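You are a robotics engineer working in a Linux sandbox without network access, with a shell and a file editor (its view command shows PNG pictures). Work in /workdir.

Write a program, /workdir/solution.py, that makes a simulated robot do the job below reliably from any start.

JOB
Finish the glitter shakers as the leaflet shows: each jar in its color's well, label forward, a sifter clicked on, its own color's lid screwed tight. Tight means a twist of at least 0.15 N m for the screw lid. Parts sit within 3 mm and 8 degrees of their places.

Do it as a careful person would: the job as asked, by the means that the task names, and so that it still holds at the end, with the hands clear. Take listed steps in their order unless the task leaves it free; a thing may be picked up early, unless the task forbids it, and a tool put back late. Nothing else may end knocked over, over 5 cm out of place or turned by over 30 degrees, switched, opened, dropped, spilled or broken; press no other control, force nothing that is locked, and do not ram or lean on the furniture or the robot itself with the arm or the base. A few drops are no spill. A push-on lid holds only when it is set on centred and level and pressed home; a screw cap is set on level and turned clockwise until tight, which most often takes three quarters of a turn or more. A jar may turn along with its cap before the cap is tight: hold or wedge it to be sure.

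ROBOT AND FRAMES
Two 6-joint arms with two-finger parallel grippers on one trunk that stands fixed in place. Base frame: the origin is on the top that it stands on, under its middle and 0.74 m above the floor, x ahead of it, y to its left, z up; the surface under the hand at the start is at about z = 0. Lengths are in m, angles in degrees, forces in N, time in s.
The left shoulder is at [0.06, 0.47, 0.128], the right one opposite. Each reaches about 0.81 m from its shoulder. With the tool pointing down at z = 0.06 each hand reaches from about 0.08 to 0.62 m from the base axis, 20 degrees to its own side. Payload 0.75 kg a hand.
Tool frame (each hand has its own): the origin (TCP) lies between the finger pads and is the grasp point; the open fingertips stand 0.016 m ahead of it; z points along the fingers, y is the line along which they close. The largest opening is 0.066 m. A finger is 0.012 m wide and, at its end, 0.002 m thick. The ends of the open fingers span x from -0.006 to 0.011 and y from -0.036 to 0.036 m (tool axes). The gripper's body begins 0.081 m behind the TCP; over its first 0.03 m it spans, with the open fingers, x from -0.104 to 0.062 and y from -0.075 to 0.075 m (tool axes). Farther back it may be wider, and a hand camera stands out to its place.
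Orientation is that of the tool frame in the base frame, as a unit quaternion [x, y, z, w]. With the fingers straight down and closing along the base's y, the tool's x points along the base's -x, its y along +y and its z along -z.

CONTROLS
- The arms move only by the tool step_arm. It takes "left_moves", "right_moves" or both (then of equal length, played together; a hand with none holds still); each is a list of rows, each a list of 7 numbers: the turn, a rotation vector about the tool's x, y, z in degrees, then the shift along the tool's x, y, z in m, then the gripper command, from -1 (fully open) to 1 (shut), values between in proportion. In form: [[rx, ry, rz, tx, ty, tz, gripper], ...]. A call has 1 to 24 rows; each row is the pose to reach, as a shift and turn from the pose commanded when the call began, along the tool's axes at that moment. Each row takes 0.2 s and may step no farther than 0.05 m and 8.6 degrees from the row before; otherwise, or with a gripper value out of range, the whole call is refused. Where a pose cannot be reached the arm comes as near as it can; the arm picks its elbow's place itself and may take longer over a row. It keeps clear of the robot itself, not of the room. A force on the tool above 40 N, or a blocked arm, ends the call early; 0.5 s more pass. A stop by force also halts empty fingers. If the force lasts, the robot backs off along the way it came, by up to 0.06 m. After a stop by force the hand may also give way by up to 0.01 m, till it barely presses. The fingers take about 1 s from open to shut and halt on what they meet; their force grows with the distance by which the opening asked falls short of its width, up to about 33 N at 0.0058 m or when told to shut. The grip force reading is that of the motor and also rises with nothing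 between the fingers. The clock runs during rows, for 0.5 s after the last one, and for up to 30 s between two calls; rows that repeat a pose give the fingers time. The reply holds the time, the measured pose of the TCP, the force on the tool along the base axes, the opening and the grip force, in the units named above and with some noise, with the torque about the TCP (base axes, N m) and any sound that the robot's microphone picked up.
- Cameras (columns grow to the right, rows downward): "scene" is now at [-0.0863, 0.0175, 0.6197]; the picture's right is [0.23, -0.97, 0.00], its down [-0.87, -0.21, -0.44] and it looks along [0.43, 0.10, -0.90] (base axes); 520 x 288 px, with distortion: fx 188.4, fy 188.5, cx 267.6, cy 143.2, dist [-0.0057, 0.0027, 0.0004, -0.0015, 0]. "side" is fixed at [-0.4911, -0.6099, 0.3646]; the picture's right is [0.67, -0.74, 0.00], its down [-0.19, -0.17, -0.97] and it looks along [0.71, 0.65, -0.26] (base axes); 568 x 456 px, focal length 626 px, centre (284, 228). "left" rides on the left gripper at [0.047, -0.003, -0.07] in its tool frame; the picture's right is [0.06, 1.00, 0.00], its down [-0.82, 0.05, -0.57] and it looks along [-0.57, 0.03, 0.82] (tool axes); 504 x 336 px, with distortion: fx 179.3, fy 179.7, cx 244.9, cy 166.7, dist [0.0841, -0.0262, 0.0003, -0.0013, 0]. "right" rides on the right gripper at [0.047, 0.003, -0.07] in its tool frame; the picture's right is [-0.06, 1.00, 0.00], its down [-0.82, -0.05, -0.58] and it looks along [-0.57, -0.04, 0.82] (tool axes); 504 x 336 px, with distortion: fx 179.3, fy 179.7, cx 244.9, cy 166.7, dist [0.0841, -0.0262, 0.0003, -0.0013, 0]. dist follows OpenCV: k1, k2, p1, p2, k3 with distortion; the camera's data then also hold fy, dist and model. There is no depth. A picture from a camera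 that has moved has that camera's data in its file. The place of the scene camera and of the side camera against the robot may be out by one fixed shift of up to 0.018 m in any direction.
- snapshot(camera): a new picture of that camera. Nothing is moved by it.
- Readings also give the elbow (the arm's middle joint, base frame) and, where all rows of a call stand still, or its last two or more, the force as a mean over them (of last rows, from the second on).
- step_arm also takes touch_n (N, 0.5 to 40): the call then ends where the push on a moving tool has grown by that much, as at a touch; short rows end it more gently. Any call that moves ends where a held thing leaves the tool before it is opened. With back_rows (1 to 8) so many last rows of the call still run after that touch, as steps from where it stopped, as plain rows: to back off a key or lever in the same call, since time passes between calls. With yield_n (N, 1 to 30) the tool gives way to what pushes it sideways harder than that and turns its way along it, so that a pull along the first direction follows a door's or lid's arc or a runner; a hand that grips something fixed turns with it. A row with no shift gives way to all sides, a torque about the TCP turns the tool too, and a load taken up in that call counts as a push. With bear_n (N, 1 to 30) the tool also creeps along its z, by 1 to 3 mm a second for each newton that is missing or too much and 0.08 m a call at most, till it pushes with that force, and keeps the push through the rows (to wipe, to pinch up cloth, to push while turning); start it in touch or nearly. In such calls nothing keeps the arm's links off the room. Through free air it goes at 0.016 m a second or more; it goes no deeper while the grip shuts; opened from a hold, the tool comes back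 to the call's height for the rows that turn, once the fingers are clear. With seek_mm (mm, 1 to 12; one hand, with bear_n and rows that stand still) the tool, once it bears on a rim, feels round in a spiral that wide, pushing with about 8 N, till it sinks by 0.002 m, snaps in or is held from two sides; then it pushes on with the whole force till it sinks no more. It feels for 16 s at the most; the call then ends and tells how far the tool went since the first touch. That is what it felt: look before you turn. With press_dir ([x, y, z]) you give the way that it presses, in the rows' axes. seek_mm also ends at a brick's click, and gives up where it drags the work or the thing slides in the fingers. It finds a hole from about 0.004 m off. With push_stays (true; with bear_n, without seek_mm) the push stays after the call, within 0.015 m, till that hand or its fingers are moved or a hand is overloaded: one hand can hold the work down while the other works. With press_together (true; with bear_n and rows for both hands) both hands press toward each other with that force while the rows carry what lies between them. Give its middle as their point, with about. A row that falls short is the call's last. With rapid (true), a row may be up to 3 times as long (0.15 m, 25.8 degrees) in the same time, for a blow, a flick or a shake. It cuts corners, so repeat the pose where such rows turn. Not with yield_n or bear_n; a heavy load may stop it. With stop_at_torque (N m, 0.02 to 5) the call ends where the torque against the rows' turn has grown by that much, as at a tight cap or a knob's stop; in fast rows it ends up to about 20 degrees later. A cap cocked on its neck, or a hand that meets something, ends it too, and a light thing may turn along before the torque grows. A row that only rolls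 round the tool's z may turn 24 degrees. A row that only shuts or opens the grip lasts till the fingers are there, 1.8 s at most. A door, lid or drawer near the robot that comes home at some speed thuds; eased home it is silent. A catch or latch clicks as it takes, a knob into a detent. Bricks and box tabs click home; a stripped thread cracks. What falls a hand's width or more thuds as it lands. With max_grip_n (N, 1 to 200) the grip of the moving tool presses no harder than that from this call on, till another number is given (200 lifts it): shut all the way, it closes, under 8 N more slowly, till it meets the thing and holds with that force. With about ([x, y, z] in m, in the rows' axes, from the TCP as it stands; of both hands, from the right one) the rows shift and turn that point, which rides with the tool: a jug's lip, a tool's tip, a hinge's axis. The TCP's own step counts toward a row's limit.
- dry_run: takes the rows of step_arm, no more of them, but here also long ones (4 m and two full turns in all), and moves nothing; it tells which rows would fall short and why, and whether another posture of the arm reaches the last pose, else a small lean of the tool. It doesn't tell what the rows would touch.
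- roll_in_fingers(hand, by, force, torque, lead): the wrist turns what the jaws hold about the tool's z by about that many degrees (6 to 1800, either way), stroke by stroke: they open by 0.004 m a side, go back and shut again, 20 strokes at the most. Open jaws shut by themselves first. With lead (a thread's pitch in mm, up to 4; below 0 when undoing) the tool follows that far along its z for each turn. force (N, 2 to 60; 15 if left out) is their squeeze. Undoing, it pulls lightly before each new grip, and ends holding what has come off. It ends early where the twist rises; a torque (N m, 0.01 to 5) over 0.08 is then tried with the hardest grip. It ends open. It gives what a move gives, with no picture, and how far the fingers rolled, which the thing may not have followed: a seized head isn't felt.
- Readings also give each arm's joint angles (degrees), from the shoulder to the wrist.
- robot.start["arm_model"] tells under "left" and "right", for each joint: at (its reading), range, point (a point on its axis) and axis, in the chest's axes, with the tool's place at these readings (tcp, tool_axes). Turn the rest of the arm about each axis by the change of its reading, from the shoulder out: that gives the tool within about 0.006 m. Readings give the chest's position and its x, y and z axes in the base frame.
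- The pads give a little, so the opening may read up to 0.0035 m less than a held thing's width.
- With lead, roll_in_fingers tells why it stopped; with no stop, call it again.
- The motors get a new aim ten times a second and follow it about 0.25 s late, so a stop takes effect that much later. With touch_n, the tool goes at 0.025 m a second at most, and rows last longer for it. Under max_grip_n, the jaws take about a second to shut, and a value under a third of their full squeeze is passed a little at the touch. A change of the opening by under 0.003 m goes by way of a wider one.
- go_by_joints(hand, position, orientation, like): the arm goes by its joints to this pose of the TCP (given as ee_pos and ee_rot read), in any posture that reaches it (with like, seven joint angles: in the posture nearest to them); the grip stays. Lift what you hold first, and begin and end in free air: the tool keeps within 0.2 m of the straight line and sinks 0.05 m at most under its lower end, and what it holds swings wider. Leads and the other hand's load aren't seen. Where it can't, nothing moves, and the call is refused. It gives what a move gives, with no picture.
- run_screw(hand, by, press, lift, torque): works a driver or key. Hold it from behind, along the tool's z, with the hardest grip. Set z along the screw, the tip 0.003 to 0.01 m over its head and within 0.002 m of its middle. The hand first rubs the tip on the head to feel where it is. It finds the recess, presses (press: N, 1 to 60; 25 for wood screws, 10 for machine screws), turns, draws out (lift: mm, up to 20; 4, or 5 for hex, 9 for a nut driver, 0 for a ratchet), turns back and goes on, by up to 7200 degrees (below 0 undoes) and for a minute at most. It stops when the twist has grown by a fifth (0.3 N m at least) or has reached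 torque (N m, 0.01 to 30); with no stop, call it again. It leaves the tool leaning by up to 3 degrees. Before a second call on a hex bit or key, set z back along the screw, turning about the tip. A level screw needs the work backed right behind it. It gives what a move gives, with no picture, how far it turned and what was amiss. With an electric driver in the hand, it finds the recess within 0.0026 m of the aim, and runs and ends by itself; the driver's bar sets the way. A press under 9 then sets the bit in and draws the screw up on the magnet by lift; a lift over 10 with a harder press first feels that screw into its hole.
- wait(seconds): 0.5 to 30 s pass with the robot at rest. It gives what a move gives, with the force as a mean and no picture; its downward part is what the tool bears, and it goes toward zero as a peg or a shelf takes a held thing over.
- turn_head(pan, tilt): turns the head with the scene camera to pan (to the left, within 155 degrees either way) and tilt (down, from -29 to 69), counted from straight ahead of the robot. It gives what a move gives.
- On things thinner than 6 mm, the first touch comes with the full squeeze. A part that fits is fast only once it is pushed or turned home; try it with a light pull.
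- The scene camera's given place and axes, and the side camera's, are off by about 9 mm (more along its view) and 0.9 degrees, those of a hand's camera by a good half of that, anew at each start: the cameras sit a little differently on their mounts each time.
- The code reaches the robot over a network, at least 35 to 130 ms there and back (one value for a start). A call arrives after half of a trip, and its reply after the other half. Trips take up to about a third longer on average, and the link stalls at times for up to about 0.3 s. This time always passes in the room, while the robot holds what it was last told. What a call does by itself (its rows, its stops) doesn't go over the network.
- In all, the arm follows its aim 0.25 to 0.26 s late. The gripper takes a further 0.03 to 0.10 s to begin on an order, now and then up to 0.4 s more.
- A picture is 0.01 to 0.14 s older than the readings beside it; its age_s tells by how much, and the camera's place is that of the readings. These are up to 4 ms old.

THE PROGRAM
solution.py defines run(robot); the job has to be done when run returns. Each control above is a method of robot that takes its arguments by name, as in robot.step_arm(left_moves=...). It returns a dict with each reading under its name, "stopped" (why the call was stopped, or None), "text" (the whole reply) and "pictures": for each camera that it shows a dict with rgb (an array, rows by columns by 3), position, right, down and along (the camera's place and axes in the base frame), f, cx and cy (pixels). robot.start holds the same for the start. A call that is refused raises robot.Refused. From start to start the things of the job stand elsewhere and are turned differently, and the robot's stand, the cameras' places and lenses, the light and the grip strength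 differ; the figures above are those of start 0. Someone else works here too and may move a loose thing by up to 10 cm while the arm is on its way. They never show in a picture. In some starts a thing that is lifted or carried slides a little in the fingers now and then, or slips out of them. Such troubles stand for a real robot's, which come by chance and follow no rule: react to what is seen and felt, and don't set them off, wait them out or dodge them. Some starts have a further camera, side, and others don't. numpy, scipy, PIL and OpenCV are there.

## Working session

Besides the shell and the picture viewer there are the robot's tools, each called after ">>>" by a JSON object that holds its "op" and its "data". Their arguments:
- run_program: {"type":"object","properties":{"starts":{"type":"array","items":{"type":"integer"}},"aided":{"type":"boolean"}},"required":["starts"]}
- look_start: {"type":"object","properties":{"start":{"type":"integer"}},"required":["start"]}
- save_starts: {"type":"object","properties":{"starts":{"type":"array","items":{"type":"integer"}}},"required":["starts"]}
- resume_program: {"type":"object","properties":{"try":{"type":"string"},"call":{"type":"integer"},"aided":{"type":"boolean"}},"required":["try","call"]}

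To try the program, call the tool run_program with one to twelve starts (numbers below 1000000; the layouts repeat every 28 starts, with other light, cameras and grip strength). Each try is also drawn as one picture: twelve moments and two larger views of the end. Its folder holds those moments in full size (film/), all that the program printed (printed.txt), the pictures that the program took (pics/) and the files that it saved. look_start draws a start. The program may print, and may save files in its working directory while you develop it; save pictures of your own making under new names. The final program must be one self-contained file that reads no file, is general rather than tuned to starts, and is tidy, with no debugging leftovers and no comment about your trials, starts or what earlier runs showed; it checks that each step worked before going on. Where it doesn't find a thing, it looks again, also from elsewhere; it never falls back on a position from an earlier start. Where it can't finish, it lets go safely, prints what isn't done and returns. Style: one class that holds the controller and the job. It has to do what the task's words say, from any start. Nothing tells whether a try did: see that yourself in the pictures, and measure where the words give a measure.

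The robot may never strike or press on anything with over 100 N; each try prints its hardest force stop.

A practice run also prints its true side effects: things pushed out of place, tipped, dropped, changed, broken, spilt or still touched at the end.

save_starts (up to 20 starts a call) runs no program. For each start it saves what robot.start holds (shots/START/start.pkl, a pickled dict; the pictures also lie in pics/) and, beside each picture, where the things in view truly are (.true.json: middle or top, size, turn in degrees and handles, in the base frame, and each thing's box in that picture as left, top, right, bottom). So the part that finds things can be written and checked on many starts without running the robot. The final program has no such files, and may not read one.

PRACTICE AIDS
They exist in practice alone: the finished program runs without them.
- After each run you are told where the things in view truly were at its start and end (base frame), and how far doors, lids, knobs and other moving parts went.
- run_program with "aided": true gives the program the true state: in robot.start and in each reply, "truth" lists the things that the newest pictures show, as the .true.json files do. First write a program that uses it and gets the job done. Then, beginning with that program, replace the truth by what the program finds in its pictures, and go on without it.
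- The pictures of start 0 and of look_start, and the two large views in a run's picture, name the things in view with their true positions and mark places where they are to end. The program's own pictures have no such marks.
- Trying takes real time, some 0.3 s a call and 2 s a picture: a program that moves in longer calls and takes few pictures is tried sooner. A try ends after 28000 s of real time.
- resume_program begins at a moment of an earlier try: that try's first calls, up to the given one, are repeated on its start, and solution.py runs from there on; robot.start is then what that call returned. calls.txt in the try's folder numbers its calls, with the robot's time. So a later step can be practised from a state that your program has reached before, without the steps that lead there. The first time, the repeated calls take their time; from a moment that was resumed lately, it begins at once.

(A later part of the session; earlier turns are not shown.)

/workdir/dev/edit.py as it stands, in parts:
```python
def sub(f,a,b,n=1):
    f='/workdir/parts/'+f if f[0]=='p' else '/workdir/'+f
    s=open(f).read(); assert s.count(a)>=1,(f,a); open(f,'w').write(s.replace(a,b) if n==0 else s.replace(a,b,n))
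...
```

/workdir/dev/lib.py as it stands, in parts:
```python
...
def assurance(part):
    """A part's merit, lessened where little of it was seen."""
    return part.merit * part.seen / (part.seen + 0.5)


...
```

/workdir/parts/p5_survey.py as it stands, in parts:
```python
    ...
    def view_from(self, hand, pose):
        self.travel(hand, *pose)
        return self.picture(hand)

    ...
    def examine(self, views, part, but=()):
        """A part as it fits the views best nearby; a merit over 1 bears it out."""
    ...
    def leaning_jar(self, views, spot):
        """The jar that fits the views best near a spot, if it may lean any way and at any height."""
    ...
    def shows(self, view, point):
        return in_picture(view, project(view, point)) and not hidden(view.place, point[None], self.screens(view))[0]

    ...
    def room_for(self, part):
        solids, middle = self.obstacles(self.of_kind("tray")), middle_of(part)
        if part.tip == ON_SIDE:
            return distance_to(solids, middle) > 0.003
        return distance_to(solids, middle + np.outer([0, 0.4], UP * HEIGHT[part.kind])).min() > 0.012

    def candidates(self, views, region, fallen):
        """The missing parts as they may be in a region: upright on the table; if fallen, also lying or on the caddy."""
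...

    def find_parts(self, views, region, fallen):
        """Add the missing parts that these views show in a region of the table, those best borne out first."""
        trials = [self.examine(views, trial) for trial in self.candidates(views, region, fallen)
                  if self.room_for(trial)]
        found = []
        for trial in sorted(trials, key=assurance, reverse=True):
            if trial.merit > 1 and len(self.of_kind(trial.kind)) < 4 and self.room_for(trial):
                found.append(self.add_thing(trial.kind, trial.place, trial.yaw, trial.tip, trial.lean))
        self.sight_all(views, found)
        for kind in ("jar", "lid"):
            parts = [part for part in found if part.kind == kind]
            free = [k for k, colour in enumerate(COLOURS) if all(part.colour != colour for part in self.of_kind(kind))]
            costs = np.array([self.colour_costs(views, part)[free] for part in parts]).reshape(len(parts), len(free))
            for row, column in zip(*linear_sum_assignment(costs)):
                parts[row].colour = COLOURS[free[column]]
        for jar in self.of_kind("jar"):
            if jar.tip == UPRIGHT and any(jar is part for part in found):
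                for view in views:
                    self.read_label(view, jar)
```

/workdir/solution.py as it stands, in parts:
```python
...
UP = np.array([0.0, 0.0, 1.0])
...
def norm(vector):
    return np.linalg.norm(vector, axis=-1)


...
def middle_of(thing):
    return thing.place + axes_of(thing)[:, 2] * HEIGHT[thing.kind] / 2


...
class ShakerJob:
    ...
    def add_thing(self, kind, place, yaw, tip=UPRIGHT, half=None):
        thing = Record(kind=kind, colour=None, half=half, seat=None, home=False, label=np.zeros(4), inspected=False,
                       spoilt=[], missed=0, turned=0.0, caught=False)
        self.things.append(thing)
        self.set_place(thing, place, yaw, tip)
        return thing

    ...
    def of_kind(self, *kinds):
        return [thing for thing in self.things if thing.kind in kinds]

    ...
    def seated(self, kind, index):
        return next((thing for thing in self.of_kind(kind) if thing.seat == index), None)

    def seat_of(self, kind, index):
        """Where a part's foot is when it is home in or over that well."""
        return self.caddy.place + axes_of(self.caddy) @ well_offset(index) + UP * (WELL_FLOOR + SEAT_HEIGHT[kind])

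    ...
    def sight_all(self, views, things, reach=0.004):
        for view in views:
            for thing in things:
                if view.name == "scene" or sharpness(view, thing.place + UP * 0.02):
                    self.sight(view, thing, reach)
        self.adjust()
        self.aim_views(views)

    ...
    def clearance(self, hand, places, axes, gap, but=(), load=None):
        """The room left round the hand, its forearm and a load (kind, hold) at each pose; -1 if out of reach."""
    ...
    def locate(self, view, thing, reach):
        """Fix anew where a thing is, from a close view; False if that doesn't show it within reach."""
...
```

```bash
cd /workdir; cat parts/p8_steps.py parts/p9_job.py
```

```text
    # -- Handling the parts --------------------------------------------------------------------

    def lower(self, hand, place, axes, heights):
        """Bring the tool down to these heights over a pose until it is held up; gives its height then."""
        for height in heights:
            for _ in range(3):
                self.reach(hand, place + UP * height, axes, free=False)
                if self.pose(hand)[0][2] - place[2] > height + 0.002:
                    self.come_to_rest(hand)
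                left = self.pose(hand)[0][2] - place[2]
                if left < height + 0.0025 or self.upward_force(hand) > 3:
                    break
            if left > height + 0.004:
                break
        return left

    def shut_on(self, hand, kind):
        """Shut the fingers; True if they then hold something of that kind's width."""
        self.relax(hand)
        self.set_gap(hand, 0)
        return -0.003 < self.gap(hand) - GRIPPED[kind] < 0.0015

    def approach(self, part, grip):
        """Bring the open fingers round a part; False if a close look shows that this grip no longer suits."""
        hand, hover = grip.hand, HOVER[part.kind]
        self.set_gap(hand, grip.gap)
        place, axes = self.grip_pose(grip, part)
        view = self.view_from(hand, (place + UP * hover, axes))
        if not self.locate(view, part, 0.016):
            part.spoilt.append(grip)
            self.miss(part)
        if self.is_wrong_way_up(view, part):
            over = resting(part.kind, UPSIDE_DOWN - part.tip, self.floor_under(part), part.yaw)
            self.set_place(part, over.place, over.yaw, over.tip, 0.003)
            return False
        for thing in self.of_kind("tray") + self.loose_parts():
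            if thing is not part and distance_to(solids_of(thing), middle_of(part)) < 0.04:
                self.locate(view, thing, 0.005)
        place, axes = self.grip_pose(grip, part)
        if self.grip_room(hand, part, place, axes, grip.gap) < 0:
            return False
        self.settle(hand, place + UP * hover * 0.8, axes, within=0.001)
        part.spoilt.append(grip)
        left = self.lower(hand, place, axes, [hover * 0.35, 0.001])
        if left > 0.007 or left > 0.004 and self.lower(hand, place, axes, [-0.003]) > 0.004:
            raise Trouble(f"the fingers met something on their way down to the {part.kind}", part.place)
        self.settle(hand, place, axes, within=0.0005)
        return True

    def take(self, part, grip):
        """Pick a part up."""
        hand, arm = grip.hand, self.arms[grip.hand]
        if not self.approach(part, grip):
            return
        here, frame = self.pose(hand)
        if not self.shut_on(hand, part.kind):
            self.set_gap(hand, grip.gap)
            raise Trouble(f"the fingers didn't get a good hold of the {part.kind}", part.place)
        if part.caught:
            self.hold_tray_down(OTHER[hand], grip.prop)
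            self.pull_loose(hand, min(2 + 20 * grip.prop.leverage, 13))
            self.push_off(part, grip)
            raise Trouble(f"the {part.kind} had to be worked off a tray's rim", part.place)
        arm.load, arm.hold = part, ((part.place - here) @ frame * [1, 0, 1], grip.hold[1])
        arm.pressed, arm.balked = False, False
        part.label, part.spoilt = np.roll(part.label, -round(grip.turn / (np.pi / 2))), []
        self.rise(hand, 0.015)
        part.caught = self.sticks(hand, part)
        if part.caught:
            self.lower(hand, here, frame, [0.007, 0])
            self.release(hand, part.place, part.yaw + grip.turn, part.tip)
            raise Trouble(f"a {part.kind} sticks on a tray's rim", part.place)

    def hold_tray_down(self, hand, prop):
        self.arms[hand].out = True
        self.set_gap(hand, 0)
        self.cross(hand, prop.way[-1], prop.axes)
        self.glide(hand, prop.way[0] + UP * 0.008, prop.axes, 0.015)
        for depth in np.arange(0, 0.05, 0.005):
            self.reach(hand, prop.way[0] - UP * depth, prop.axes, free=False)
            if self.upward_force(hand) > 21:
                break

    def withdraw(self, hand):
        """Draw the helping hand back along its fingers and park it."""
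        self.relax(hand)
        place, axes = self.pose(hand)
        self.glide(hand, *self.raised(hand, place - axes[:, 2] * 0.1, axes, 0), 0.015)
        self.use(OTHER[hand])
        self.set_gap(hand, OPEN)

    def pull_loose(self, hand, force):
        """Keep a steady pull on what the fingers grip until it gives."""
        (place, axes), lead, pull = self.pose(hand), 0.0, 0.0
        for _ in range(90):
            if pull < force:
                lead += 0.0015
                self.reach(hand, place + UP * lead, axes, free=False)
            self.command(hand, self.arms[hand].aim, "wait", seconds=2)
            before, pull = pull, -self.upward_force(hand)
            if pull < before - 2.5 or lead > (0.004 if pull < 6 else 0.025):
                break

    def push_off(self, part, grip):
        """Open the fingers round a loosened part and sweep it off its rim, to the side with more room."""
        hand = grip.hand
        self.relax(hand)
        self.set_gap(hand, WIDTH[part.kind] + 0.008)
        place, axes = self.pose(hand)
        place[2] = TRAY_RIM + 0.003 - TIP * axes[2, 2]
        shifts = np.outer([1, -1], axes[:, 1] * [1, 1, 0]) * (WIDTH[part.kind] / 2 + 0.016)
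        others = [part, *self.of_kind("tray")]
        shift = shifts[self.clearance(hand, place + shifts, np.tile(axes, (2, 1, 1)), self.gap(hand), others).argmax()]
        self.reach(hand, place, axes, free=False)
        self.drive(hand, place + np.outer(np.linspace(0.05, 1, 20), shift), np.tile(axes, (20, 1, 1)))
        self.forget(part)

    def drag(self, part, hand, place, axes, shift):
        """Draw a part out of a corner with the shut fingertips on its top."""
        before = part.place
        self.locate(self.view_from(hand, (place + UP * 0.04, axes)), part, 0.012)
        place = place + (part.place - before) * [1, 1, 0]
        self.set_gap(hand, 0)
        self.settle(hand, place + UP * 0.015, axes, within=0.001)
        if self.lower(hand, place, axes, [0.005, -0.004]) < 0.005:
            self.drive(hand, place - UP * 0.004 + np.outer(np.linspace(0.1, 1, 10), shift), np.tile(axes, (10, 1, 1)))
            self.set_place(part, part.place + shift, part.yaw, part.tip)
        self.rise(hand, 0.04)

    def release(self, hand, place, yaw, tip=UPRIGHT, seat=None):
        arm, part = self.arms[hand], self.arms[hand].load
        self.relax(hand)
        arm.load, part.seat, part.inspected, part.missed, self.leeway = None, seat, False, 0, 0.0
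        self.set_place(part, place, yaw, tip, 0.003)
        self.set_gap(hand, WIDTH[part.kind] + 0.009)

    def stand(self, hand, stood):
        """Set the carried part down as planned. Held up early at a second spot too, it has slid in the fingers."""
        arm = self.arms[hand]
        self.see_load(self.view_from(hand, tool_for(arm.hold, stood.place + UP * 0.035, axes_of(stood))))
        heights = [0.026, 0.018, 0.01, 0.004, -0.002]
        if self.lower(hand, *tool_for(arm.hold, stood.place, axes_of(stood)), heights) > 0.005 and not arm.balked:
            arm.balked = True
            self.heaps.append(cylinder(middle_of(stood) * [1, 1, 0], 0.02, 0.02))
            raise Trouble(f"something is in the way of the {stood.kind}", stood.place)
        self.release(hand, stood.place, stood.yaw, stood.tip)
        self.rise(hand, HOVER[stood.kind])

    def line_up(self, hand, index, yaw):
        """Look at the carried part and at its well, jar or sifter; gives the part's pose where they meet."""
        arm, part = self.arms[hand], self.arms[hand].load
        under = self.caddy if part.kind == "jar" else self.seated(KINDS[KINDS.index(part.kind) - 1], index)
        place, axes = tool_for(arm.hold, self.seat_of(part.kind, index), upright(yaw))
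        peeks = [self.raised(hand, place + axes @ np.add(PEEK[part.kind], [0, aside, 0]), axes, 0)
                 for aside in (0, 0.06, -0.06)]
        peeks.sort(key=lambda pose: self.clearance(hand, *pose, self.gap(hand), load=(part.kind, arm.hold)) < 0.004)
        for pose in peeks[:2]:
            view = self.view_from(hand, pose)
            self.see_load(view)
            if self.locate(view, under, 0.005):
                break
            self.check_furniture([view], self.caddy)
            if self.locate(view, under, 0.012):
                break
        else:
            self.miss(under)
        if part.kind == "jar":
            return self.seat_of("jar", index) + UP * WELL_DEPTH, upright(self.home_yaws(part)[0])
        return under.place + UP * HEIGHT[under.kind], upright(yaw)

    def hover(self, hand, foot, frame):
        """Bring the carried part just over a pose and see whether it has slid; gives the tool's pose there."""
        arm, hold = self.arms[hand], self.arms[hand].hold
        self.see_load(self.view_from(hand, self.raised(hand, *tool_for(hold, foot + UP * 0.018, frame), 0)))
        if arm.hold[0][2] < hold[0][2] + 0.0025:
            arm.hold = hold
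        return tool_for(arm.hold, foot, frame)

    def engage(self, hand, index, yaw):
        """Lower the carried part a little way into or over its seat, feeling round if it stands on the rim."""
        arm = self.arms[hand]
        place, axes = self.hover(hand, *self.line_up(hand, index, yaw))
        self.reach(hand, *self.raised(hand, place + UP * 0.011, axes, 0))
        arm.pressed, self.sounds = True, ""
        for spot in place + PROBES @ axes.T:
            self.settle(hand, spot + UP * 0.005, axes, arm.hold[0], 0.0005)
            if all(self.lower(hand, spot, axes, [-depth]) < 0.0025 - depth for depth in (0.003, 0.006)):
                return spot, axes
            if self.pose(hand)[0][2] > spot[2] + 0.008:
                break
            self.reach(hand, spot + UP * 0.007, axes, free=False)
        raise Trouble(f"the {arm.load.kind} keeps standing on the rim of its seat", self.caddy.place)

    def insert(self, hand, index, yaw):
        """Lower the carried jar to the floor of its well."""
        jar = self.arms[hand].load
        place, axes = self.engage(hand, index, yaw)
        if self.lower(hand, place, axes, [-0.013, -0.021, -0.002 - WELL_DEPTH]) > 0.005 - WELL_DEPTH:
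            raise Trouble(f"the {jar.colour} jar didn't go into its well", self.caddy.place)
        self.release(hand, self.seat_of("jar", index), self.home_yaws(jar)[0], seat=index)
        jar.home = True
        self.rise(hand, HOVER["jar"])

    def click_on(self, hand, index, yaw):
        """Press the carried sifter onto a jar until it snaps, and a little more."""
        sifter = self.arms[hand].load
        place, axes = self.engage(hand, index, yaw)
        for depth in np.arange(0.009, 0.025, 0.003):
            snapped = "snap" in self.sounds
            left = self.lower(hand, place, axes, [-depth])
            if snapped or left + depth > 0.009:
                break
        if "snap" not in self.sounds:
            raise Trouble(f"the sifter didn't click onto the {COLOURS[index]} jar", self.caddy.place)
        self.release(hand, self.seat_of("sifter", index), yaw, seat=index)
        sifter.home = True
        self.rise(hand, HOVER["sifter"])

    def set_on(self, hand, index, yaw):
        """Set the carried lid onto its jar's thread and let go: lifted from there, it would bring the jar along."""
        place, axes = self.engage(hand, index, yaw)
        short = max(self.lower(hand, place, axes, [-0.011, -0.017]) + 0.012, 0)
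        self.release(hand, self.load_pose(hand)[0] - UP * short, yaw, seat=index)

    def roll(self, hand, angle, pace, sink=0.0, **stop):
        """Roll the wrist alone, in steps of about that pace, while the tool sinks by that much."""
        arm = self.arms[hand]
        share = np.linspace(0, 1, int(abs(angle) / pace) + 2)[1:]
        rows = np.outer(share, [0, 0, angle / DEG, 0, 0, sink, 0]) + np.eye(7)[6] * arm.grip
        place, axes = forward(arm.aim)[:2]
        aim = inverse(place + axes[:, 2] * sink, axes @ turn(2, angle))
        arm.way[5] = np.sign(angle)
        return self.command(hand, aim, "step_arm", **{hand + "_moves": rows.tolist()}, **stop)

    def wrist_range(self, hand, lid):
        """How far the wrist can roll back and on from where it is, with the fingers round a lid."""
        place, axes = self.pose(hand)
        now = self.read_joints(hand)[5]
        stack = [thing for thing in self.things if thing.seat == lid.seat]
        ends = []
        for end in (JOINT_LOW[5] + 3 * DEG, JOINT_HIGH[5] - 3 * DEG):
            angles = np.linspace(0, end - now, 30)
            room = self.clearance(hand, np.tile(place, (30, 1)), axes @ turn(2, angles), WIDTH["lid"] + 0.009, stack)
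            ends.append(angles[max(np.argmax(np.r_[room < min(0.005, room[0]), True]) - 1, 0)])
        return ends

    def stroke(self, hand, lid, sense):
        """Grip a lid and turn it on (1) or off (-1) as far as the wrist goes; True if it resists twice running."""
        back, on = self.wrist_range(hand, lid)
        self.roll(hand, back if sense > 0 else on, 23 * DEG)
        self.settle(hand, lid.place + UP * (TIP + GRIP_HEIGHTS["lid"][0]), downward(yaw_of(self.pose(hand)[1])))
        if not self.shut_on(hand, "lid"):
            raise Trouble(f"the fingers didn't get a good hold of the {lid.colour} lid", lid.place)
        height, left, stops = self.pose(hand)[0][2], on - back, 0
        while left > 20 * DEG and stops < 2:
            if stops or left == on - back:
                place, axes = self.pose(hand)
                self.reach(hand, place - UP * 0.003, axes, free=False)
            start, angle = self.read_joints(hand)[5], sense * left / np.ceil(left / (92 * DEG))
            torque = TIGHT * (1 if sense > 0 else 1.5)
            stopped = self.roll(hand, angle, 4 * DEG, LEAD * angle, stop_at_torque=torque)["stopped"]
            turned = abs(self.read_joints(hand)[5] - start)
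            left, lid.turned = left - max(turned, 5 * DEG), lid.turned + sense * turned
            stops = 0 if not stopped else stops + 1 if turned < 15 * DEG else 1
        self.relax(hand)
        self.set_place(lid, lid.place + UP * (self.pose(hand)[0][2] - height), lid.yaw, doubt=0.002)
        self.set_gap(hand, WIDTH["lid"] + 0.009)
        return stops == 2

    def screw(self, hand, lid):
        """Screw a lid tight while the square well holds its jar. One that resists too soon is cocked: begin anew."""
        for _ in range(8):
            if self.stroke(hand, lid, 1):
                if lid.turned > LEAST_TURN:
                    lid.home = True
                    return self.rise(hand, HOVER["lid"])
                self.stroke(hand, lid, -1)
                lid.turned = 0.0
        raise Trouble(f"the {lid.colour} lid doesn't get tight", lid.place)

    def return_to(self, lid):
        """Go on with a lid that sits on its jar but isn't tight."""
        self.tries["lid", lid.seat] += 4
        grips = [grip for hand in HANDS for grip in self.grips(hand, lid, [0])]
        grip = max(grips, key=lambda grip: grip.merit, default=None)
        if grip and self.approach(lid, grip):
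            self.set_gap(grip.hand, WIDTH["lid"] + 0.009)
            self.screw(grip.hand, lid)

    # -- The job -------------------------------------------------------------------------------

    def is_home(self, kind, index):
        return any(part.seat == index and part.home for part in self.of_kind(kind))

    def is_due(self, kind, index):
        earlier = KINDS[:KINDS.index(kind)]
        return not self.is_home(kind, index) and all(self.is_home(other, index) for other in earlier)

    def open_tasks(self):
        """The first kind of part that is still to be put home somewhere, and at which wells."""
        for kind in KINDS:
            wells = [index for index in range(4) if self.is_due(kind, index) and self.tries[kind, index] < 30]
            if wells:
                return kind, wells
        return None

    def fetch(self, kind, wells):
        """Get a part for one of these wells into a hand; the least troublesome goes first."""
        for lid in filter(None, (self.seated(kind, index) for index in wells)):
            return self.return_to(lid)
        choices = [(part, index) for index in wells for part in self.loose_parts()
                   if part.kind == kind and part.colour in (None, COLOURS[index])]
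        if not choices:
            self.tries.update({(kind, index): 10 for index in wells})
            self.misses = []
            return self.search() if len(self.of_kind(kind)) < 4 else None
        bother = [len(part.spoilt) + 3 * part.caught + self.tries[kind, index] // 6 for part, index in choices]
        choices = [choice for choice, amount in zip(choices, bother) if amount == min(bother)]
        for part, _ in choices:
            if kind == "jar" and part.tip == UPRIGHT and self.label_turn(part) is None and not part.inspected:
                return self.look_for_label(part)
        grip, part, self.errand = self.choose_grip(choices)
        self.tries[kind, self.errand] += 1 if grip and not part.caught else 3
        if grip:
            return self.take(part, grip)
        drag = self.drag_for(part) if self.leeway else None
        if drag:
            self.drag(part, *drag)
        elif self.leeway:
            self.distrust(part)
        self.leeway = 0.005
        raise Trouble(f"no hand could get at the {kind}", part.place)

    def choose_grip(self, choices):
        """A grip, its part and its well: straight home unless that can't be or keeps failing, else by a stopover."""
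        part, index = choices[0]
        part.caught = part.caught and bool(self.rim_under(part))
        if part.caught:
            return self.propped_grip(part), part, index
        direct = [(self.direct_grip(*choice), *choice) for choice in choices
                  if self.is_ready(choice[0]) and not choice[0].caught]
        best = max((choice for choice in direct if choice[0]), default=(None, part, index), key=self.preference)
        if best[0] and len(best[1].spoilt) < 3:
            return best
        others = ((self.stopover_grip(*choice), *choice) for choice in choices if not choice[0].caught)
        return next((choice for choice in others if choice[0]), best)

    def preference(self, choice):
        """Good grips go first, by the hand at work, and so does a jar that teeters on a tray's rim."""
        grip, part, _ = choice
        teeters = bool(part.kind == "jar" and self.rim_under(part))
        return grip.merit + 0.01 * (grip.hand == self.working) + 0.04 * teeters

    def is_ready(self, part):
        return part.tip == UPRIGHT and (part.kind != "jar" or self.label_turn(part) is not None)

    def deliver(self, hand, index):
        """Put the carried part home if the hand can; else, or after a vain attempt, set it down for a better grip."""
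        arm, part = self.arms[hand], self.arms[hand].load
        self.tries[part.kind, index] += 1
        yaw, merit = self.fitting(hand, part, arm.hold, index, self.home_yaws(part))
        level = arm.hold[1][2, 2] < -np.cos(8 * DEG)
        if (merit < 0 or arm.pressed or not (level and self.is_ready(part) and self.is_due(part.kind, index))
                or self.tries[part.kind, index] % 7 == 0):
            self.put_down(hand, index)
        elif part.kind == "jar":
            self.insert(hand, index, yaw)
        elif part.kind == "sifter":
            self.click_on(hand, index, yaw)
        else:
            self.set_on(hand, index, yaw)
            self.screw(hand, part)

    def put_down(self, hand, index):
        arm = self.arms[hand]
        stood = self.stopover(hand, arm.load, arm.hold, index)
        if not stood:
            raise Trouble(f"there is no room to set the {arm.load.kind} down", self.caddy.place)
        self.stand(hand, stood)

    def recover(self, trouble):
        """Get the working hand clear of what it was at, and see how things stand now."""
        hand = self.working
        if hand is None:
            return
        arm, spot = self.arms[hand], self.pose(hand)[0] if trouble.spot is None else trouble.spot
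        self.call("wait", seconds=1)
        known = len(self.things)
        if arm.load and self.gap(hand) < GRIPPED[arm.load.kind] / 2:
            self.forget(arm.load)
            arm.load = None
        if not arm.load:
            self.relax(hand)
            self.set_gap(hand, max(self.gap(hand), 0.052))
        self.rise(hand, np.clip(0.13 - self.pose(hand)[0][2], 0.02, 0.06))
        if not arm.load:
            self.set_gap(hand, OPEN)
        if self.arms[OTHER[hand]].out:
            self.withdraw(OTHER[hand])
        self.look_round(spot)
        if len(self.things) < known and not arm.load:
            self.search()

    def work(self):
        self.survey()
        trouble = None
        for _ in range(160):
            try:
                if trouble:
                    trouble, last = None, trouble
                    self.recover(last)
                if self.working and self.arms[self.working].load:
                    self.deliver(self.working, self.errand)
                elif self.open_tasks():
                    self.fetch(*self.open_tasks())
                else:
                    break
            except Trouble as new:
                print(f"Trying again, as {new}.")
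                trouble = new

    def finish(self):
        """Leave the hands empty and clear of the work, and tell what isn't done."""
        try:
            if self.working and self.arms[self.working].load:
                self.put_down(self.working, self.errand)
            self.use(None)
        except Trouble as trouble:
            print(f"A hand isn't clear, as {trouble}.")
        undone = [f"the {COLOURS[index]} jar's {kind}" if kind != "jar" else f"the {COLOURS[index]} jar"
                  for kind in KINDS for index in range(4) if not self.is_home(kind, index)]
        print("Not in place: " + ", ".join(undone) + "." if undone else "All four shakers are finished.")


def run(robot):
    job = ShakerJob(robot)
    try:
        job.work()
    except Trouble as trouble:
        print(f"Giving up, as {trouble}.")
    job.finish()
```

```bash
cd /workdir; cat dev/t36.py dev/t37.py dev/drops.py dev/trace.py dev/build.py dev/refind.py; cat dev/t32.py dev/t34.py
```

```text
from refind import *
from mont import mont
np.set_printoptions(precision=3,suppress=True,linewidth=200)
CASES='015_start174:690 015_start174:839 015_start194:567 015_start194:1255 015_start194:1758 016_start200:505 016_start200:529 016_start203:385 016_start203:459 016_start216:384 016_start216:921 016_start202:357'.split()
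def case(a):
    run,n=a.split(':'); J,V,tr=load(run,int(n))
    t=[t for t in tr if t[0]=='jar' and t[1][2]<0.1 and t[2]>10 and abs(t[2]-90)>8][0]
    for p in J.of_kind('jar'):
        if norm((middle_of(p)-t[1])[:2])<.045: J.forget(p)
    return J,V,t
if __name__=='__main__':
    ims=[];lab=[]
    for a in CASES:
        J,V,t=case(a); c=np.array(t[1]); W=sorted(weighed(V,c),key=lambda p:-p[1]*in_picture(p[0],project(p[0],c[None]))[0])
        for v,w in W[:2]:
            u=project(v,c[None])[0].astype(int); im=np.pad(v.smooth,((60,60),(60,60),(0,0)))[max(u[1],0):u[1]+120,max(u[0],0):u[0]+120].astype(np.uint8)
            ims.append(im if im.size else np.zeros((120,120,3),np.uint8)); lab.append(a[-7:]+' %d'%t[2])
    mont(ims,'../tmp/f.png',6,lab,2)
from t36 import *
for a in CASES[int(sys.argv[1])::2]:
    J,V,t=case(a); c=np.array(t[1]); rng=np.random.default_rng(len(a)+int(a[-1]))
    wells=[J.seat_of('jar',i)+UP*.04 for i in range(4)]; s=min(wells,key=lambda w:norm(w-c))
    if norm((s-c)[:2])>.035: s=(c+heading(rng.uniform(0,7))*.02)*[1,1,0]+UP*.05
    t1=time.process_time(); l=J.leaning_jar(V,s); A=axes_of(l)
    print(a,len(V),t[2],'-> tilt %.0f roll %.0f'%(np.arccos(A[2,2])/DEG,np.arctan2(A[2,1],-A[2,0])/DEG),'err',((middle_of(l)-c)*1e3).round(),'%.2f/%.1f'%(l.merit,l.seen),J.room_for(l),'%.0fs'%(time.process_time()-t1),flush=True)

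class Dropper(Traced):
    """Test of the recovery: lets parts fall, tilted, once on their way."""
    rng = np.random.default_rng(); dropped = Counter(); dragged = set()
    def deliver(s, hand, index):
        arm = s.arms[hand]; part = arm.load; key = part.kind, index
        if s.state['time'] > LAST: raise SystemExit
        if key in s.dropped or index not in s.which[part.kind] or part.tip: return super().deliver(hand, index)
        here, axes = s.pose(hand); goal = s.seat_of('jar', index)
        for _ in range(60):
            p = (here + (goal - here) * s.rng.uniform(0.2, 1.0)) * [1, 1, 0] + UP * (s.rng.uniform(0.05, 0.12) + 0.058 * (part.kind == 'jar'))
            a = downward(yaw_of(axes), s.rng.choice([-1, 1]) * s.rng.uniform(15, 45) * DEG)
            if s.clearance(hand, p, a, s.gap(hand), load=(part.kind, arm.hold)) > 0.015: break
        else: return super().deliver(hand, index)
        s.dropped[key] += 1; s.travel(hand, p, a); s.say('DROP', nm(part), s.load_pose(hand)[0] * 1e3)
        arm.load = None; s.set_gap(hand, WIDTH[part.kind] + 0.006); s.call('wait', seconds=.5); arm.load = part; s.set_gap(hand, 0)
    def take(s, part, grip):
        if part.tip and (part.kind, part.tip) not in s.dragged and s.rng.random() < 0.35:
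            s.dragged.add((part.kind, part.tip)); d = s.drag_for(part)
            if d: s.drag(part, *d); raise Trouble('test drag', part.place)
        return super().take(part, grip)
    def drag(s, part, hand, place, axes, shift):
        a = s.true(part.kind, middle_of(part)); super().drag(part, hand, place, axes, shift); s.picture(hand); b = s.true(part.kind, middle_of(part))
        s.say('DRAG', nm(part), shift * 1e3, a and a['centre'], b and (b['centre'], b['tilt']))
    def is_wrong_way_up(s, view, part):
        r = super().is_wrong_way_up(view, part); t = s.true(part.kind, middle_of(part))
        if t and (r or t['tilt'] > 6): s.say('  WAYUP', nm(part), 'wrong' if r else 'right', t['tilt'], (np.array(t['centre']) - middle_of(part)) * 1e3)
        return r
    def screw(s, hand, lid): lid.home = True; s.rise(hand, HOVER['lid'])
    def take_stock(s, views, region):
        super().take_stock(views, region)
        s.say('  truth', [(t['name'][-3:], t['centre'], t['tilt']) for t in s.robot.truth or [] if t['name'] in TN.values() and (t.get('tilt', 0) > 6 or t['name'][-1] == 'r' and t['centre'][2] > .07 and t['name'][-2] == 'a')])
MOST_TROUBLES = 30; LAST = 2200
def main(J):
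    try: J.work(); J.finish()
    except SystemExit: pass
    J.notes = [n.split(' ', 1)[1][:40] for n in J.notes if 'slipped' not in n and 'test drag' not in n]
Traced0, Traced = Traced, Dropper
Dropper.which = {'jar': (0, 1, 2), 'sifter': (0, 1, 2, 3), 'lid': (0, 1, 3)}

def nm(t): return t.kind[:3] + (t.colour or '')[:2] + ('' if not getattr(t, 'tip', 0) else '@%d' % t.tip)
TN = {'jar': 'glitter jar', 'sifter': 'sifter', 'lid': 'screw lid', 'caddy': 'shaker caddy'}
class Traced(ShakerJob):
    def say(s, *a): print('#%d %.0fs' % (len(s.robot.log), s.state['time']), *a, flush=True)
    def true(s, kind, p, flat=False):
        T = [t for t in s.robot.truth or [] if t['name'] == TN[kind]]
        return min(T, key=lambda t: norm((np.array(t['centre']) - p) * [1, 1, 0.3]), default=None)
    def survey(s):
        super().survey(); s.say('survey', [a.fingers_known for a in s.arms.values()], ' '.join('%s(%.0f,%.0f)' % (nm(t), *(t.place[:2] * 1e3)) for t in s.things), 'heaps', len(s.heaps))
    def fit(s, view, thing, reach):
        s.lastfit = super().fit(view, thing, reach); return s.lastfit
    def locate(s, view, thing, reach):
        p = thing.place.copy(); ok = super().locate(view, thing, reach); f = s.lastfit
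        s.say('  locate', nm(thing), ok, f and '%.2f' % f.merit, (thing.place - p) * 1e3, 'z %.1f' % (thing.place[2] * 1e3)); return ok
    def see_load(s, view):
        arm = s.arms[view.name]; h = arm.hold; super().see_load(view); k = arm.hold; s.delta = (k[0] - h[0]) * 1e3
        s.say('  load', 'UNSEEN' if k is h else '', s.delta)
    def line_up(s, hand, index, yaw):
        s.index = index; return super().line_up(hand, index, yaw)
    def offset(s, hand, axes):
        part, index = s.arms[hand].load, s.index; foot, fr = s.load_pose(hand)
        a = s.true(part.kind, foot + UP * HEIGHT[part.kind] / 2)
        under = KINDS[KINDS.index(part.kind) - 1] if part.kind != 'jar' else 'caddy'
        b = s.true(under, s.caddy.place if under == 'caddy' else s.seat_of(under, index) + UP * HEIGHT[under] / 2)
        if a and b:
            c = np.array(b['centre']) + (turn(2, b['yaw'] * DEG) @ well_offset(index) if under == 'caddy' else 0)
            s.say('  TRUE', part.kind, hand, 'off', ((np.array(a['centre']) - c) @ axes)[:2] * 1e3, 'gap %.0f' % ((a['foot_top_z'][0] - b['foot_top_z'][1]) * 1e3), 'tilt', a['tilt'], 'yaw %.0f' % (wrap((a['yaw'] - b['yaw']) * DEG) / DEG) if under == 'caddy' else '', 'load', s.delta)
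    def take(s, part, grip):
        s.say('TAKE', nm(part), grip.hand, 'for', s.errand, 'gap %.0f h %.1f pitch %.0f' % (grip.gap * 1e3, grip.height * 1e3, np.arccos(-np.clip(grip.hold[1][2, 2], -1, 1)) / DEG), part.place * 1e3); return super().take(part, grip)
    def shut_on(s, hand, kind):
        ok = super().shut_on(hand, kind); s.say('  shut', ok, '%.1f' % (s.gap(hand) * 1e3), 'gf %.0f' % s.state[hand + '_grip_force']); return ok
    def lower(s, hand, place, axes, heights):
        if list(heights) == [-0.003] and s.arms[hand].load: s.offset(hand, axes)
        r = super().lower(hand, place, axes, heights); s.say('  lower', np.array(heights) * 1e3, 'off', (s.pose(hand)[0] - place) @ axes * [1e3, 1e3, -1e3], 'Fz %.1f' % s.state[hand + '_wrist_force'][2], 'snap' * ('heard' in s.state['text'])); return r
    def roll(s, hand, angle, pace, *a, **k):
        j = s.read_joints(hand)[5]; r = super().roll(hand, angle, pace, *a, **k)
        s.say('  roll %.0f got %.1f' % (angle / DEG, (s.read_joints(hand)[5] - j) / DEG), 'z %.1f' % (s.pose(hand)[0][2] * 1e3), 'T', np.array(r[hand + '_torque']), 'F', np.array(r[hand + '_wrist_force']), 'gap %.1f' % (s.gap(hand) * 1e3), 'STOP' * bool(r['stopped']), [l for l in r['text'].split('\n') if 'heard' in l] or ''); return r
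    def screw(s, hand, lid):
        super().screw(hand, lid); s.say('  TIGHT after %.0f' % (lid.turned / DEG), s.true('lid', lid.place), s.true('caddy', lid.place)); s.last = hand, lid
    def stand(s, hand, stood): s.say('STAND', nm(stood), stood.place * 1e3); return super().stand(hand, stood)
    def deliver(s, hand, index): s.say('DELIVER', index); return super().deliver(hand, index)
    def look_for_label(s, jar):
        s.say('LABEL', nm(jar), jar.label); super().look_for_label(jar); s.say('  label', jar.label)
    def forget(s, part): s.say('  forget', nm(part)); super().forget(part)
    def take_stock(s, views, region):
        super().take_stock(views, region); s.say('  stock', len(views), ' '.join('%s(%.0f,%.0f)' % (nm(t), *(t.place[:2] * 1e3)) for t in s.loose_parts()))
    def recover(s, trouble):
        s.say('TROUBLE', trouble); s.notes.append('#%d %s' % (len(s.robot.log), trouble))
        if len(s.notes) > MOST_TROUBLES: raise SystemError('too many troubles')
        super().recover(trouble)
    def fetch(s, *a):
        pickle.dump({k: v for k, v in vars(s).items() if k not in ('robot', 'state') and not callable(v)}, open('state%04d.pkl' % len(s.robot.log), 'wb'))
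        return super().fetch(*a)
MOST_TROUBLES = 8
def main(J):
    J.work(); J.finish()
def run(robot):
    import sys
    so = sys.stdout; sys.stdout = open('out.txt', 'w')
    r = Rec(robot); J = Traced(r); J.notes = []
    try: main(J)
    except Exception: traceback.print_exc(file=so, limit=-2); traceback.print_exc(file=sys.stdout)
    sys.stdout.close(); sys.stdout = so
    print(sum(t.home for t in J.things), 'home;', '; '.join(J.notes)[:400])
    r.save(errors=J.errors)
import sys,glob
src=''.join(open(f).read() for f in sorted(glob.glob('/workdir/parts/p*.py')))
open('/workdir/dev/lib.py','w').write(src)
if len(sys.argv)>1:
    i=src.find('\ndef run(robot)')
    if i>0: src=src[:i]
    src+=open('/workdir/dev/rec.py').read()+''.join(open(f).read() for f in sys.argv[1:])
open('/workdir/solution.py','w').write(src)
compile(src,'solution.py','exec')
"""RUN N: repeat the part search on the views before state N and print the candidates."""
import sys,re,glob,time; sys.path.insert(0,'/workdir/dev')
from lib import *; from replay import *
def upgrade(J):
    for t in J.things: vars(t).setdefault('lean',None)
    for m in J.marks:
        if not hasattr(m,'frame'): m.frame=upright(0,m.tip)
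    for a in J.arms.values():
        if a.load: vars(a.load).setdefault('lean',None)
def load(run,n):
    R=Replay(run); J=ShakerJob(R); J.come_to_rest=lambda h:None; txt=open(R.run+'/out.txt').read()
    vars(J).update(pickle.load(open(R.run+'/state%04d.pkl'%n,'rb'))); upgrade(J); k=int(re.search(r'#%d \d+s   stock (\d+)'%n,txt)[1])
    first=[i for i in R.files if i<n][-k]; V=R.views(J,n,first); tr=re.search(r'#%d \d+s   truth (.*)'%n,txt)
    return J,V,tr and eval(tr[1])
if __name__=='__main__':
  for run,n,*drop in (a.split(':') for a in sys.argv[1:]):
    J,V,tr=load(run,int(n)); print(run,n,len(V),tr)
    for p in J.loose_parts():
        if p.tip==ON_SIDE: J.forget(p)
    c=np.mean([v.place for v in V],0)[:2]; t0=time.process_time()
    T=[J.examine(V,t) for t in J.candidates(V,TABLE if len(V)>5 else np.clip(c+np.array([[-.25],[.25]]),*TABLE),True) if J.room_for(t)]
    for t in sorted(T,key=lambda t:-t.merit)[:4]: print('    ',t.kind,t.tip,middle_of(t).round(3),'merit %.2f seen %.2f'%(t.merit,t.seen),J.room_for(t))
    print('    %.0fs'%(time.process_time()-t0))
from seq import *
import time
out={}
for run in sys.argv[2:]:
    run=run.split('/')[-1]
    st=sorted(glob.glob('/workdir/runs/%s/state*.pkl'%run))
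    if not st: continue
    n=int(st[0][-8:-4])
    R=Replay(run); J=ShakerJob(R); J.come_to_rest=lambda h:None
    vars(J).update(pickle.load(open(st[0],'rb')))
    V=R.views(J,n); J.aim_views(V)
    for p in J.loose_parts(): J.forget(p)
    T=[J.examine(V,t) for t in J.candidates(V,TABLE,False) if J.room_for(t)]
    tr=[(t['name'].split()[-1],np.array(t['centre'])) for t in R.truth()]
    rows=[]
    for t in T:
        same=any(k==t.kind and norm((c-t.place)[:2])<0.02 for k,c in tr)
        other=any(k in KINDS and norm((c-t.place)[:2])<0.035 for k,c in tr)
        rows.append((t.kind,t.place.round(3),t.merit,t.seen,same,other))
    out[run]=rows
    pickle.dump(out,open(sys.argv[1],'wb'))
from seq import *
run,n='025_start254',136
R=Replay(run); J=ShakerJob(R); J.come_to_rest=lambda h:None
vars(J).update(pickle.load(open(R.run+'/state%04d.pkl'%n,'rb')))
V=R.views(J,n); J.aim_views(V)
for p in J.loose_parts(): J.forget(p)
J.find_parts(V,TABLE,False)
for p in J.loose_parts(): print(p.kind,p.colour,p.place.round(3),p.label)
print([ (t.place.round(3),round(t.merit,2)) for t in (J.examine(V,resting('jar',UPRIGHT,np.array([.575,.23,0]),0)),) ], J.room_for(resting('jar',UPRIGHT,np.array([.575,.23,0]),0)))
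for i in range(4): print(J.room_for(resting("jar", UPRIGHT, J.seat_of("jar", i), J.caddy.yaw)))
```

```bash
cd /workdir; ls runs/026* | head -40; d=$(ls -d runs/026*279* 2>/dev/null | head -1); echo $d; ls runs | tail -30
```

```text
runs/026_start273:
calls.txt
film
film.png
pics
printed.txt
solution.py

runs/026_start274:
calls.txt
film
film.png
pics
printed.txt
solution.py

runs/026_start275:
calls.txt
film
film.png
pics
printed.txt
solution.py

runs/026_start276:
calls.txt
film
film.png
pics
printed.txt
solution.py

runs/026_start277:
calls.txt
film
film.png
pics
printed.txt
solution.py

runs/026_start279
024_start236
024_start237
024_start238
024_start239
024_start296
024_start328
025_start232
025_start241
025_start242
025_start243
025_start245
025_start246
025_start247
025_start249
025_start254
025_start256
025_start261
025_start356
026_start273
026_start274
026_start275
026_start276
026_start277
026_start278
026_start279
026_start280
026_start281
026_start282
026_start283
026_start284
```

```bash
cd /workdir; export OMP_NUM_THREADS=1; cat > tmp/e30.py <<'EOF'
exec(open('dev/edit.py').read())
sub('parts/p5_survey.py', '''    def find_parts(self, views, region, fallen):
        """Add the missing parts that these views show in a region of the table, those best borne out first."""
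        trials = [self.examine(views, trial) for trial in self.candidates(views, region, fallen)
                  if self.room_for(trial)]
        found = []
        for trial in sorted(trials, key=assurance, reverse=True):
            if trial.merit > 1 and len(self.of_kind(trial.kind)) < 4 and self.room_for(trial):
                found.append(self.add_thing(trial.kind, trial.place, trial.yaw, trial.tip, trial.lean))
        self.sight_all(views, found)
''', '''    def leaning_jars(self, views, trials):
        """Jars that clearly lean at an empty well or where something like a jar was seen."""
        spots = [self.seat_of("jar", index) + UP * 0.04 for index in range(4) if not self.seated("jar", index)]
        likes = [middle_of(trial) for trial in sorted(trials, key=assurance, reverse=True)
                 if trial.kind == "jar" and self.room_for(trial)]
        for spot in likes:
            if len(spots) < 7 and all(norm((spot - other)[:2]) > 0.025 for other in spots):
                spots.append(spot)
        jars = [self.leaning_jar(views, spot) for spot in spots if any(self.shows(view, spot) for view in views)]
        return [jar for jar in jars if assurance(jar) > 1.15]

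    def accept(self, trials):
        """Add those of the trials that are borne out, the surest first, as long as such parts are missing."""
        return [self.add_thing(trial.kind, trial.place, trial.yaw, trial.tip, trial.lean)
                for trial in sorted(trials, key=assurance, reverse=True)
                if trial.merit > 1 and len(self.of_kind(trial.kind)) < 4 and self.room_for(trial)]

    def find_parts(self, views, region, fallen):
        """Add the missing parts that these views show in a region of the table, and tell their colours and labels."""
        trials = [self.examine(views, trial) for trial in self.candidates(views, region, fallen)
                  if self.room_for(trial)]
        found = self.accept(trials)
        self.sight_all(views, found)
        if fallen and len(self.of_kind("jar")) < 4:
            found += self.accept(self.leaning_jars(views, trials))
''')
sub('parts/p8_steps.py', '''        view = self.view_from(hand, (place + UP * hover, axes))
        if not self.locate(view, part, 0.016):
''', '''        way = place + UP * hover - np.outer(np.linspace(0, 1.3 * hover, 5), axes[:, 2] * [1, 1, 0])
        clear = self.clearance(hand, way[1:], np.tile(axes, (4, 1, 1)), grip.gap) > 0.004
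        view = self.view_from(hand, (way[np.argmin(np.r_[clear, False])], axes))
        if not self.locate(view, part, 0.016):
''')
EOF
python3 tmp/e30.py; python3 dev/build.py; cp tmp/solution_026.py solution.py
cat dev/seq.py dev/pp.py dev/replay.py; cat runs/026_start279/printed.txt; grep -n "" runs/026_start279/calls.txt | sed -n '1,5p'; wc -l runs/026_start279/calls.txt; ls runs/026_start279/pics | head; ls runs/026_start279/pics | wc -l
```

```text
"""Replay a run call by call from a saved state."""
import sys; sys.path.insert(0,'/workdir/dev')
from lib import *; from replay import *
np.set_printoptions(precision=2,suppress=True,linewidth=200)
class Seq(Replay):
    def __getattr__(s,name):
        def f(**k):
            if s.log[s.n][0]!=name: raise StopIteration('%d: %s vs %s'%(s.n+1,name,s.log[s.n][0]))
            s.n+=1
            if isinstance(s.log[s.n-1][2],str): raise Refused(s.log[s.n-1][2])
            return s.reply(s.n-1)
        return f
    def snapshot(s,camera): return s.__getattr__('snapshot')()
def at(run,n,cls=ShakerJob):
    R=Seq(run); J=cls(R); vars(J).update(pickle.load(open(R.run+'/state%04d.pkl'%n,'rb'))); R.n=n
    J.state=next(r for _,_,r in R.log[n-1::-1] if not isinstance(r,str) and 'left_ee_pos' in r); return J
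"""RUN t-or-call…: pictures of a plain run by call number."""
import sys,glob; sys.path.insert(0,'/workdir/dev')
from mont import *
from PIL import Image
def picmap(run):
    C=[l.split() for l in open(f'/workdir/runs/{run}/calls.txt')]
    fs=[f for f in sorted(glob.glob(f'/workdir/runs/{run}/pics/*.png'),key=lambda f:int(f.split('/')[-1].split('_')[0])) if '/000_' not in f]
    S=[(int(c[0]),float(c[1])) for c in C if c[3]=='snapshot']; assert len(S)==len(fs),(len(S),len(fs))
    return {n:(t,f) for (n,t),f in zip(S,fs)}
if __name__=='__main__':
    out,run,*ns=sys.argv[1:]; M=picmap(run)
    if not ns: print({n:int(t) for n,(t,f) in M.items()}); sys.exit()
    mont([np.array(Image.open(M[int(n)][1]).convert('RGB')) for n in ns],'/workdir/tmp/'+out,3,labels=['#%s %ds'%(n,M[int(n)][0]) for n in ns])
"""Offline robot that replays a run's log; pictures come from its folder."""
import pickle,glob,json,sys
import numpy as np
from PIL import Image
def load_pic(f):
    d=json.load(open(f[:-4]+'.json')); d['rgb']=np.array(Image.open(f).convert('RGB')); return d
class Refused(Exception): pass
class Replay:
    Refused=Refused
    def __init__(s,run):
        run=glob.glob(f'/workdir/runs/{run}')[0]; s.run=run
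        s.L=pickle.load(open(f'{run}/log.pkl','rb')); s.log=s.L['log']; s.n=0
        fs=[f for f in sorted(glob.glob(f'{run}/pics/*.png'),key=lambda f:int(f.split('/')[-1].split('_')[0])) if '/000_' not in f]
        s.files=dict(zip([n for n,l in enumerate(s.log) if l[0]=='snapshot'],fs))
        s.start=dict(s.L['start']); s.start['pictures']={h:load_pic(f'{run}/pics/000_{h}.png') for h in('left','right','scene')}
    def reply(s,n):
        name,k,r=s.log[n]; r=dict(r)
        if name=='snapshot': r['pictures']={k['camera']:load_pic(s.files[n])}
        return r
    def snapshot(s,camera): return s.reply(s.n)
    def views(s,J,upto=10**9,first=0):
        out=[]
        for n,(name,k,r) in enumerate(s.log[:upto]):
            if isinstance(r,str): continue
            if 'left_ee_pos' in r: J.state=r
            if name=='snapshot' and n>=first: s.n=n; v=J.picture(k['camera']); v.n=n+1; out.append(v)
        return out
    def truth(s):
        T={}
        lay=int(s.run.split('start')[-1])%28
        srcs=[json.load(open(f)) for f in glob.glob(f'/workdir/shots/{lay}/pics/*.true.json')]
        srcs=[j['things'] if isinstance(j,dict) else j for j in srcs]+[r.get('truth') or [] for _,_,r in s.log[:58] if not isinstance(r,str)]
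        for j in srcs:
            for t in j:
                if 'size' in t and not any(k[0]==t['name'] and np.linalg.norm(np.array(k[1])-t['centre'])<.01 for k in T): T[(t['name'],tuple(t['centre']))]=t
        return list(T.values())
Trying again, as the jar slipped out of the fingers.
Trying again, as the jar isn't where it was.
Trying again, as the jar isn't where it was.
Trying again, as the jar isn't where it was.
Trying again, as the jar isn't where it was.
Trying again, as the jar isn't where it was.
Trying again, as the jar slipped out of the fingers.
Trying again, as the jar isn't where it was.
Not in place: the pink jar, the pink jar's sifter, the pink jar's lid.
1:1 0.9 s go_by_joints
2:2 6.3 s step_arm
3:3 8.7 s step_arm
4:4 9.5 s go_by_joints
5:5 14.3 s step_arm
1721 runs/026_start279/calls.txt
000_left.json
000_left.png
000_right.json
000_right.png
000_scene.json
000_scene.png
000_side.json
000_side.png
009_scene.json
009_scene.png
540Traceback (most recent call last):
  File "/workdir/tmp/e30.py", line 2, in <module>
    sub('parts/p5_survey.py', '''    def find_parts(self, views, region, fallen):
    ~~~^^^^^^^^^^^^^^^^^^^^^^^^^^^^^^^^^^^^^^^^^^^^^^^^^^^^^^^^^^^^^^^^^^^^^^^^^^
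            """Add the missing parts that these views show in a region of the table, those best borne out first."""
            ^^^^^^^^^^^^^^^^^^^^^^^^^^^^^^^^^^^^^^^^^^^^^^^^^^^^^^^^^^^^^^^^^^^^^^^^^^^^^^^^^^^^^^^^^^^^^^^^^^^^^^^
    ...<31 lines>...
                found += self.accept(self.leaning_jars(views, trials))
                ^^^^^^^^^^^^^^^^^^^^^^^^^^^^^^^^^^^^^^^^^^^^^^^^^^^^^^
    ''')
    ^^^^
  File "<string>", line 3, in sub
FileNotFoundError: [Errno 2] No such file or directory: '/workdir/parts/parts/p5_survey.py'
```

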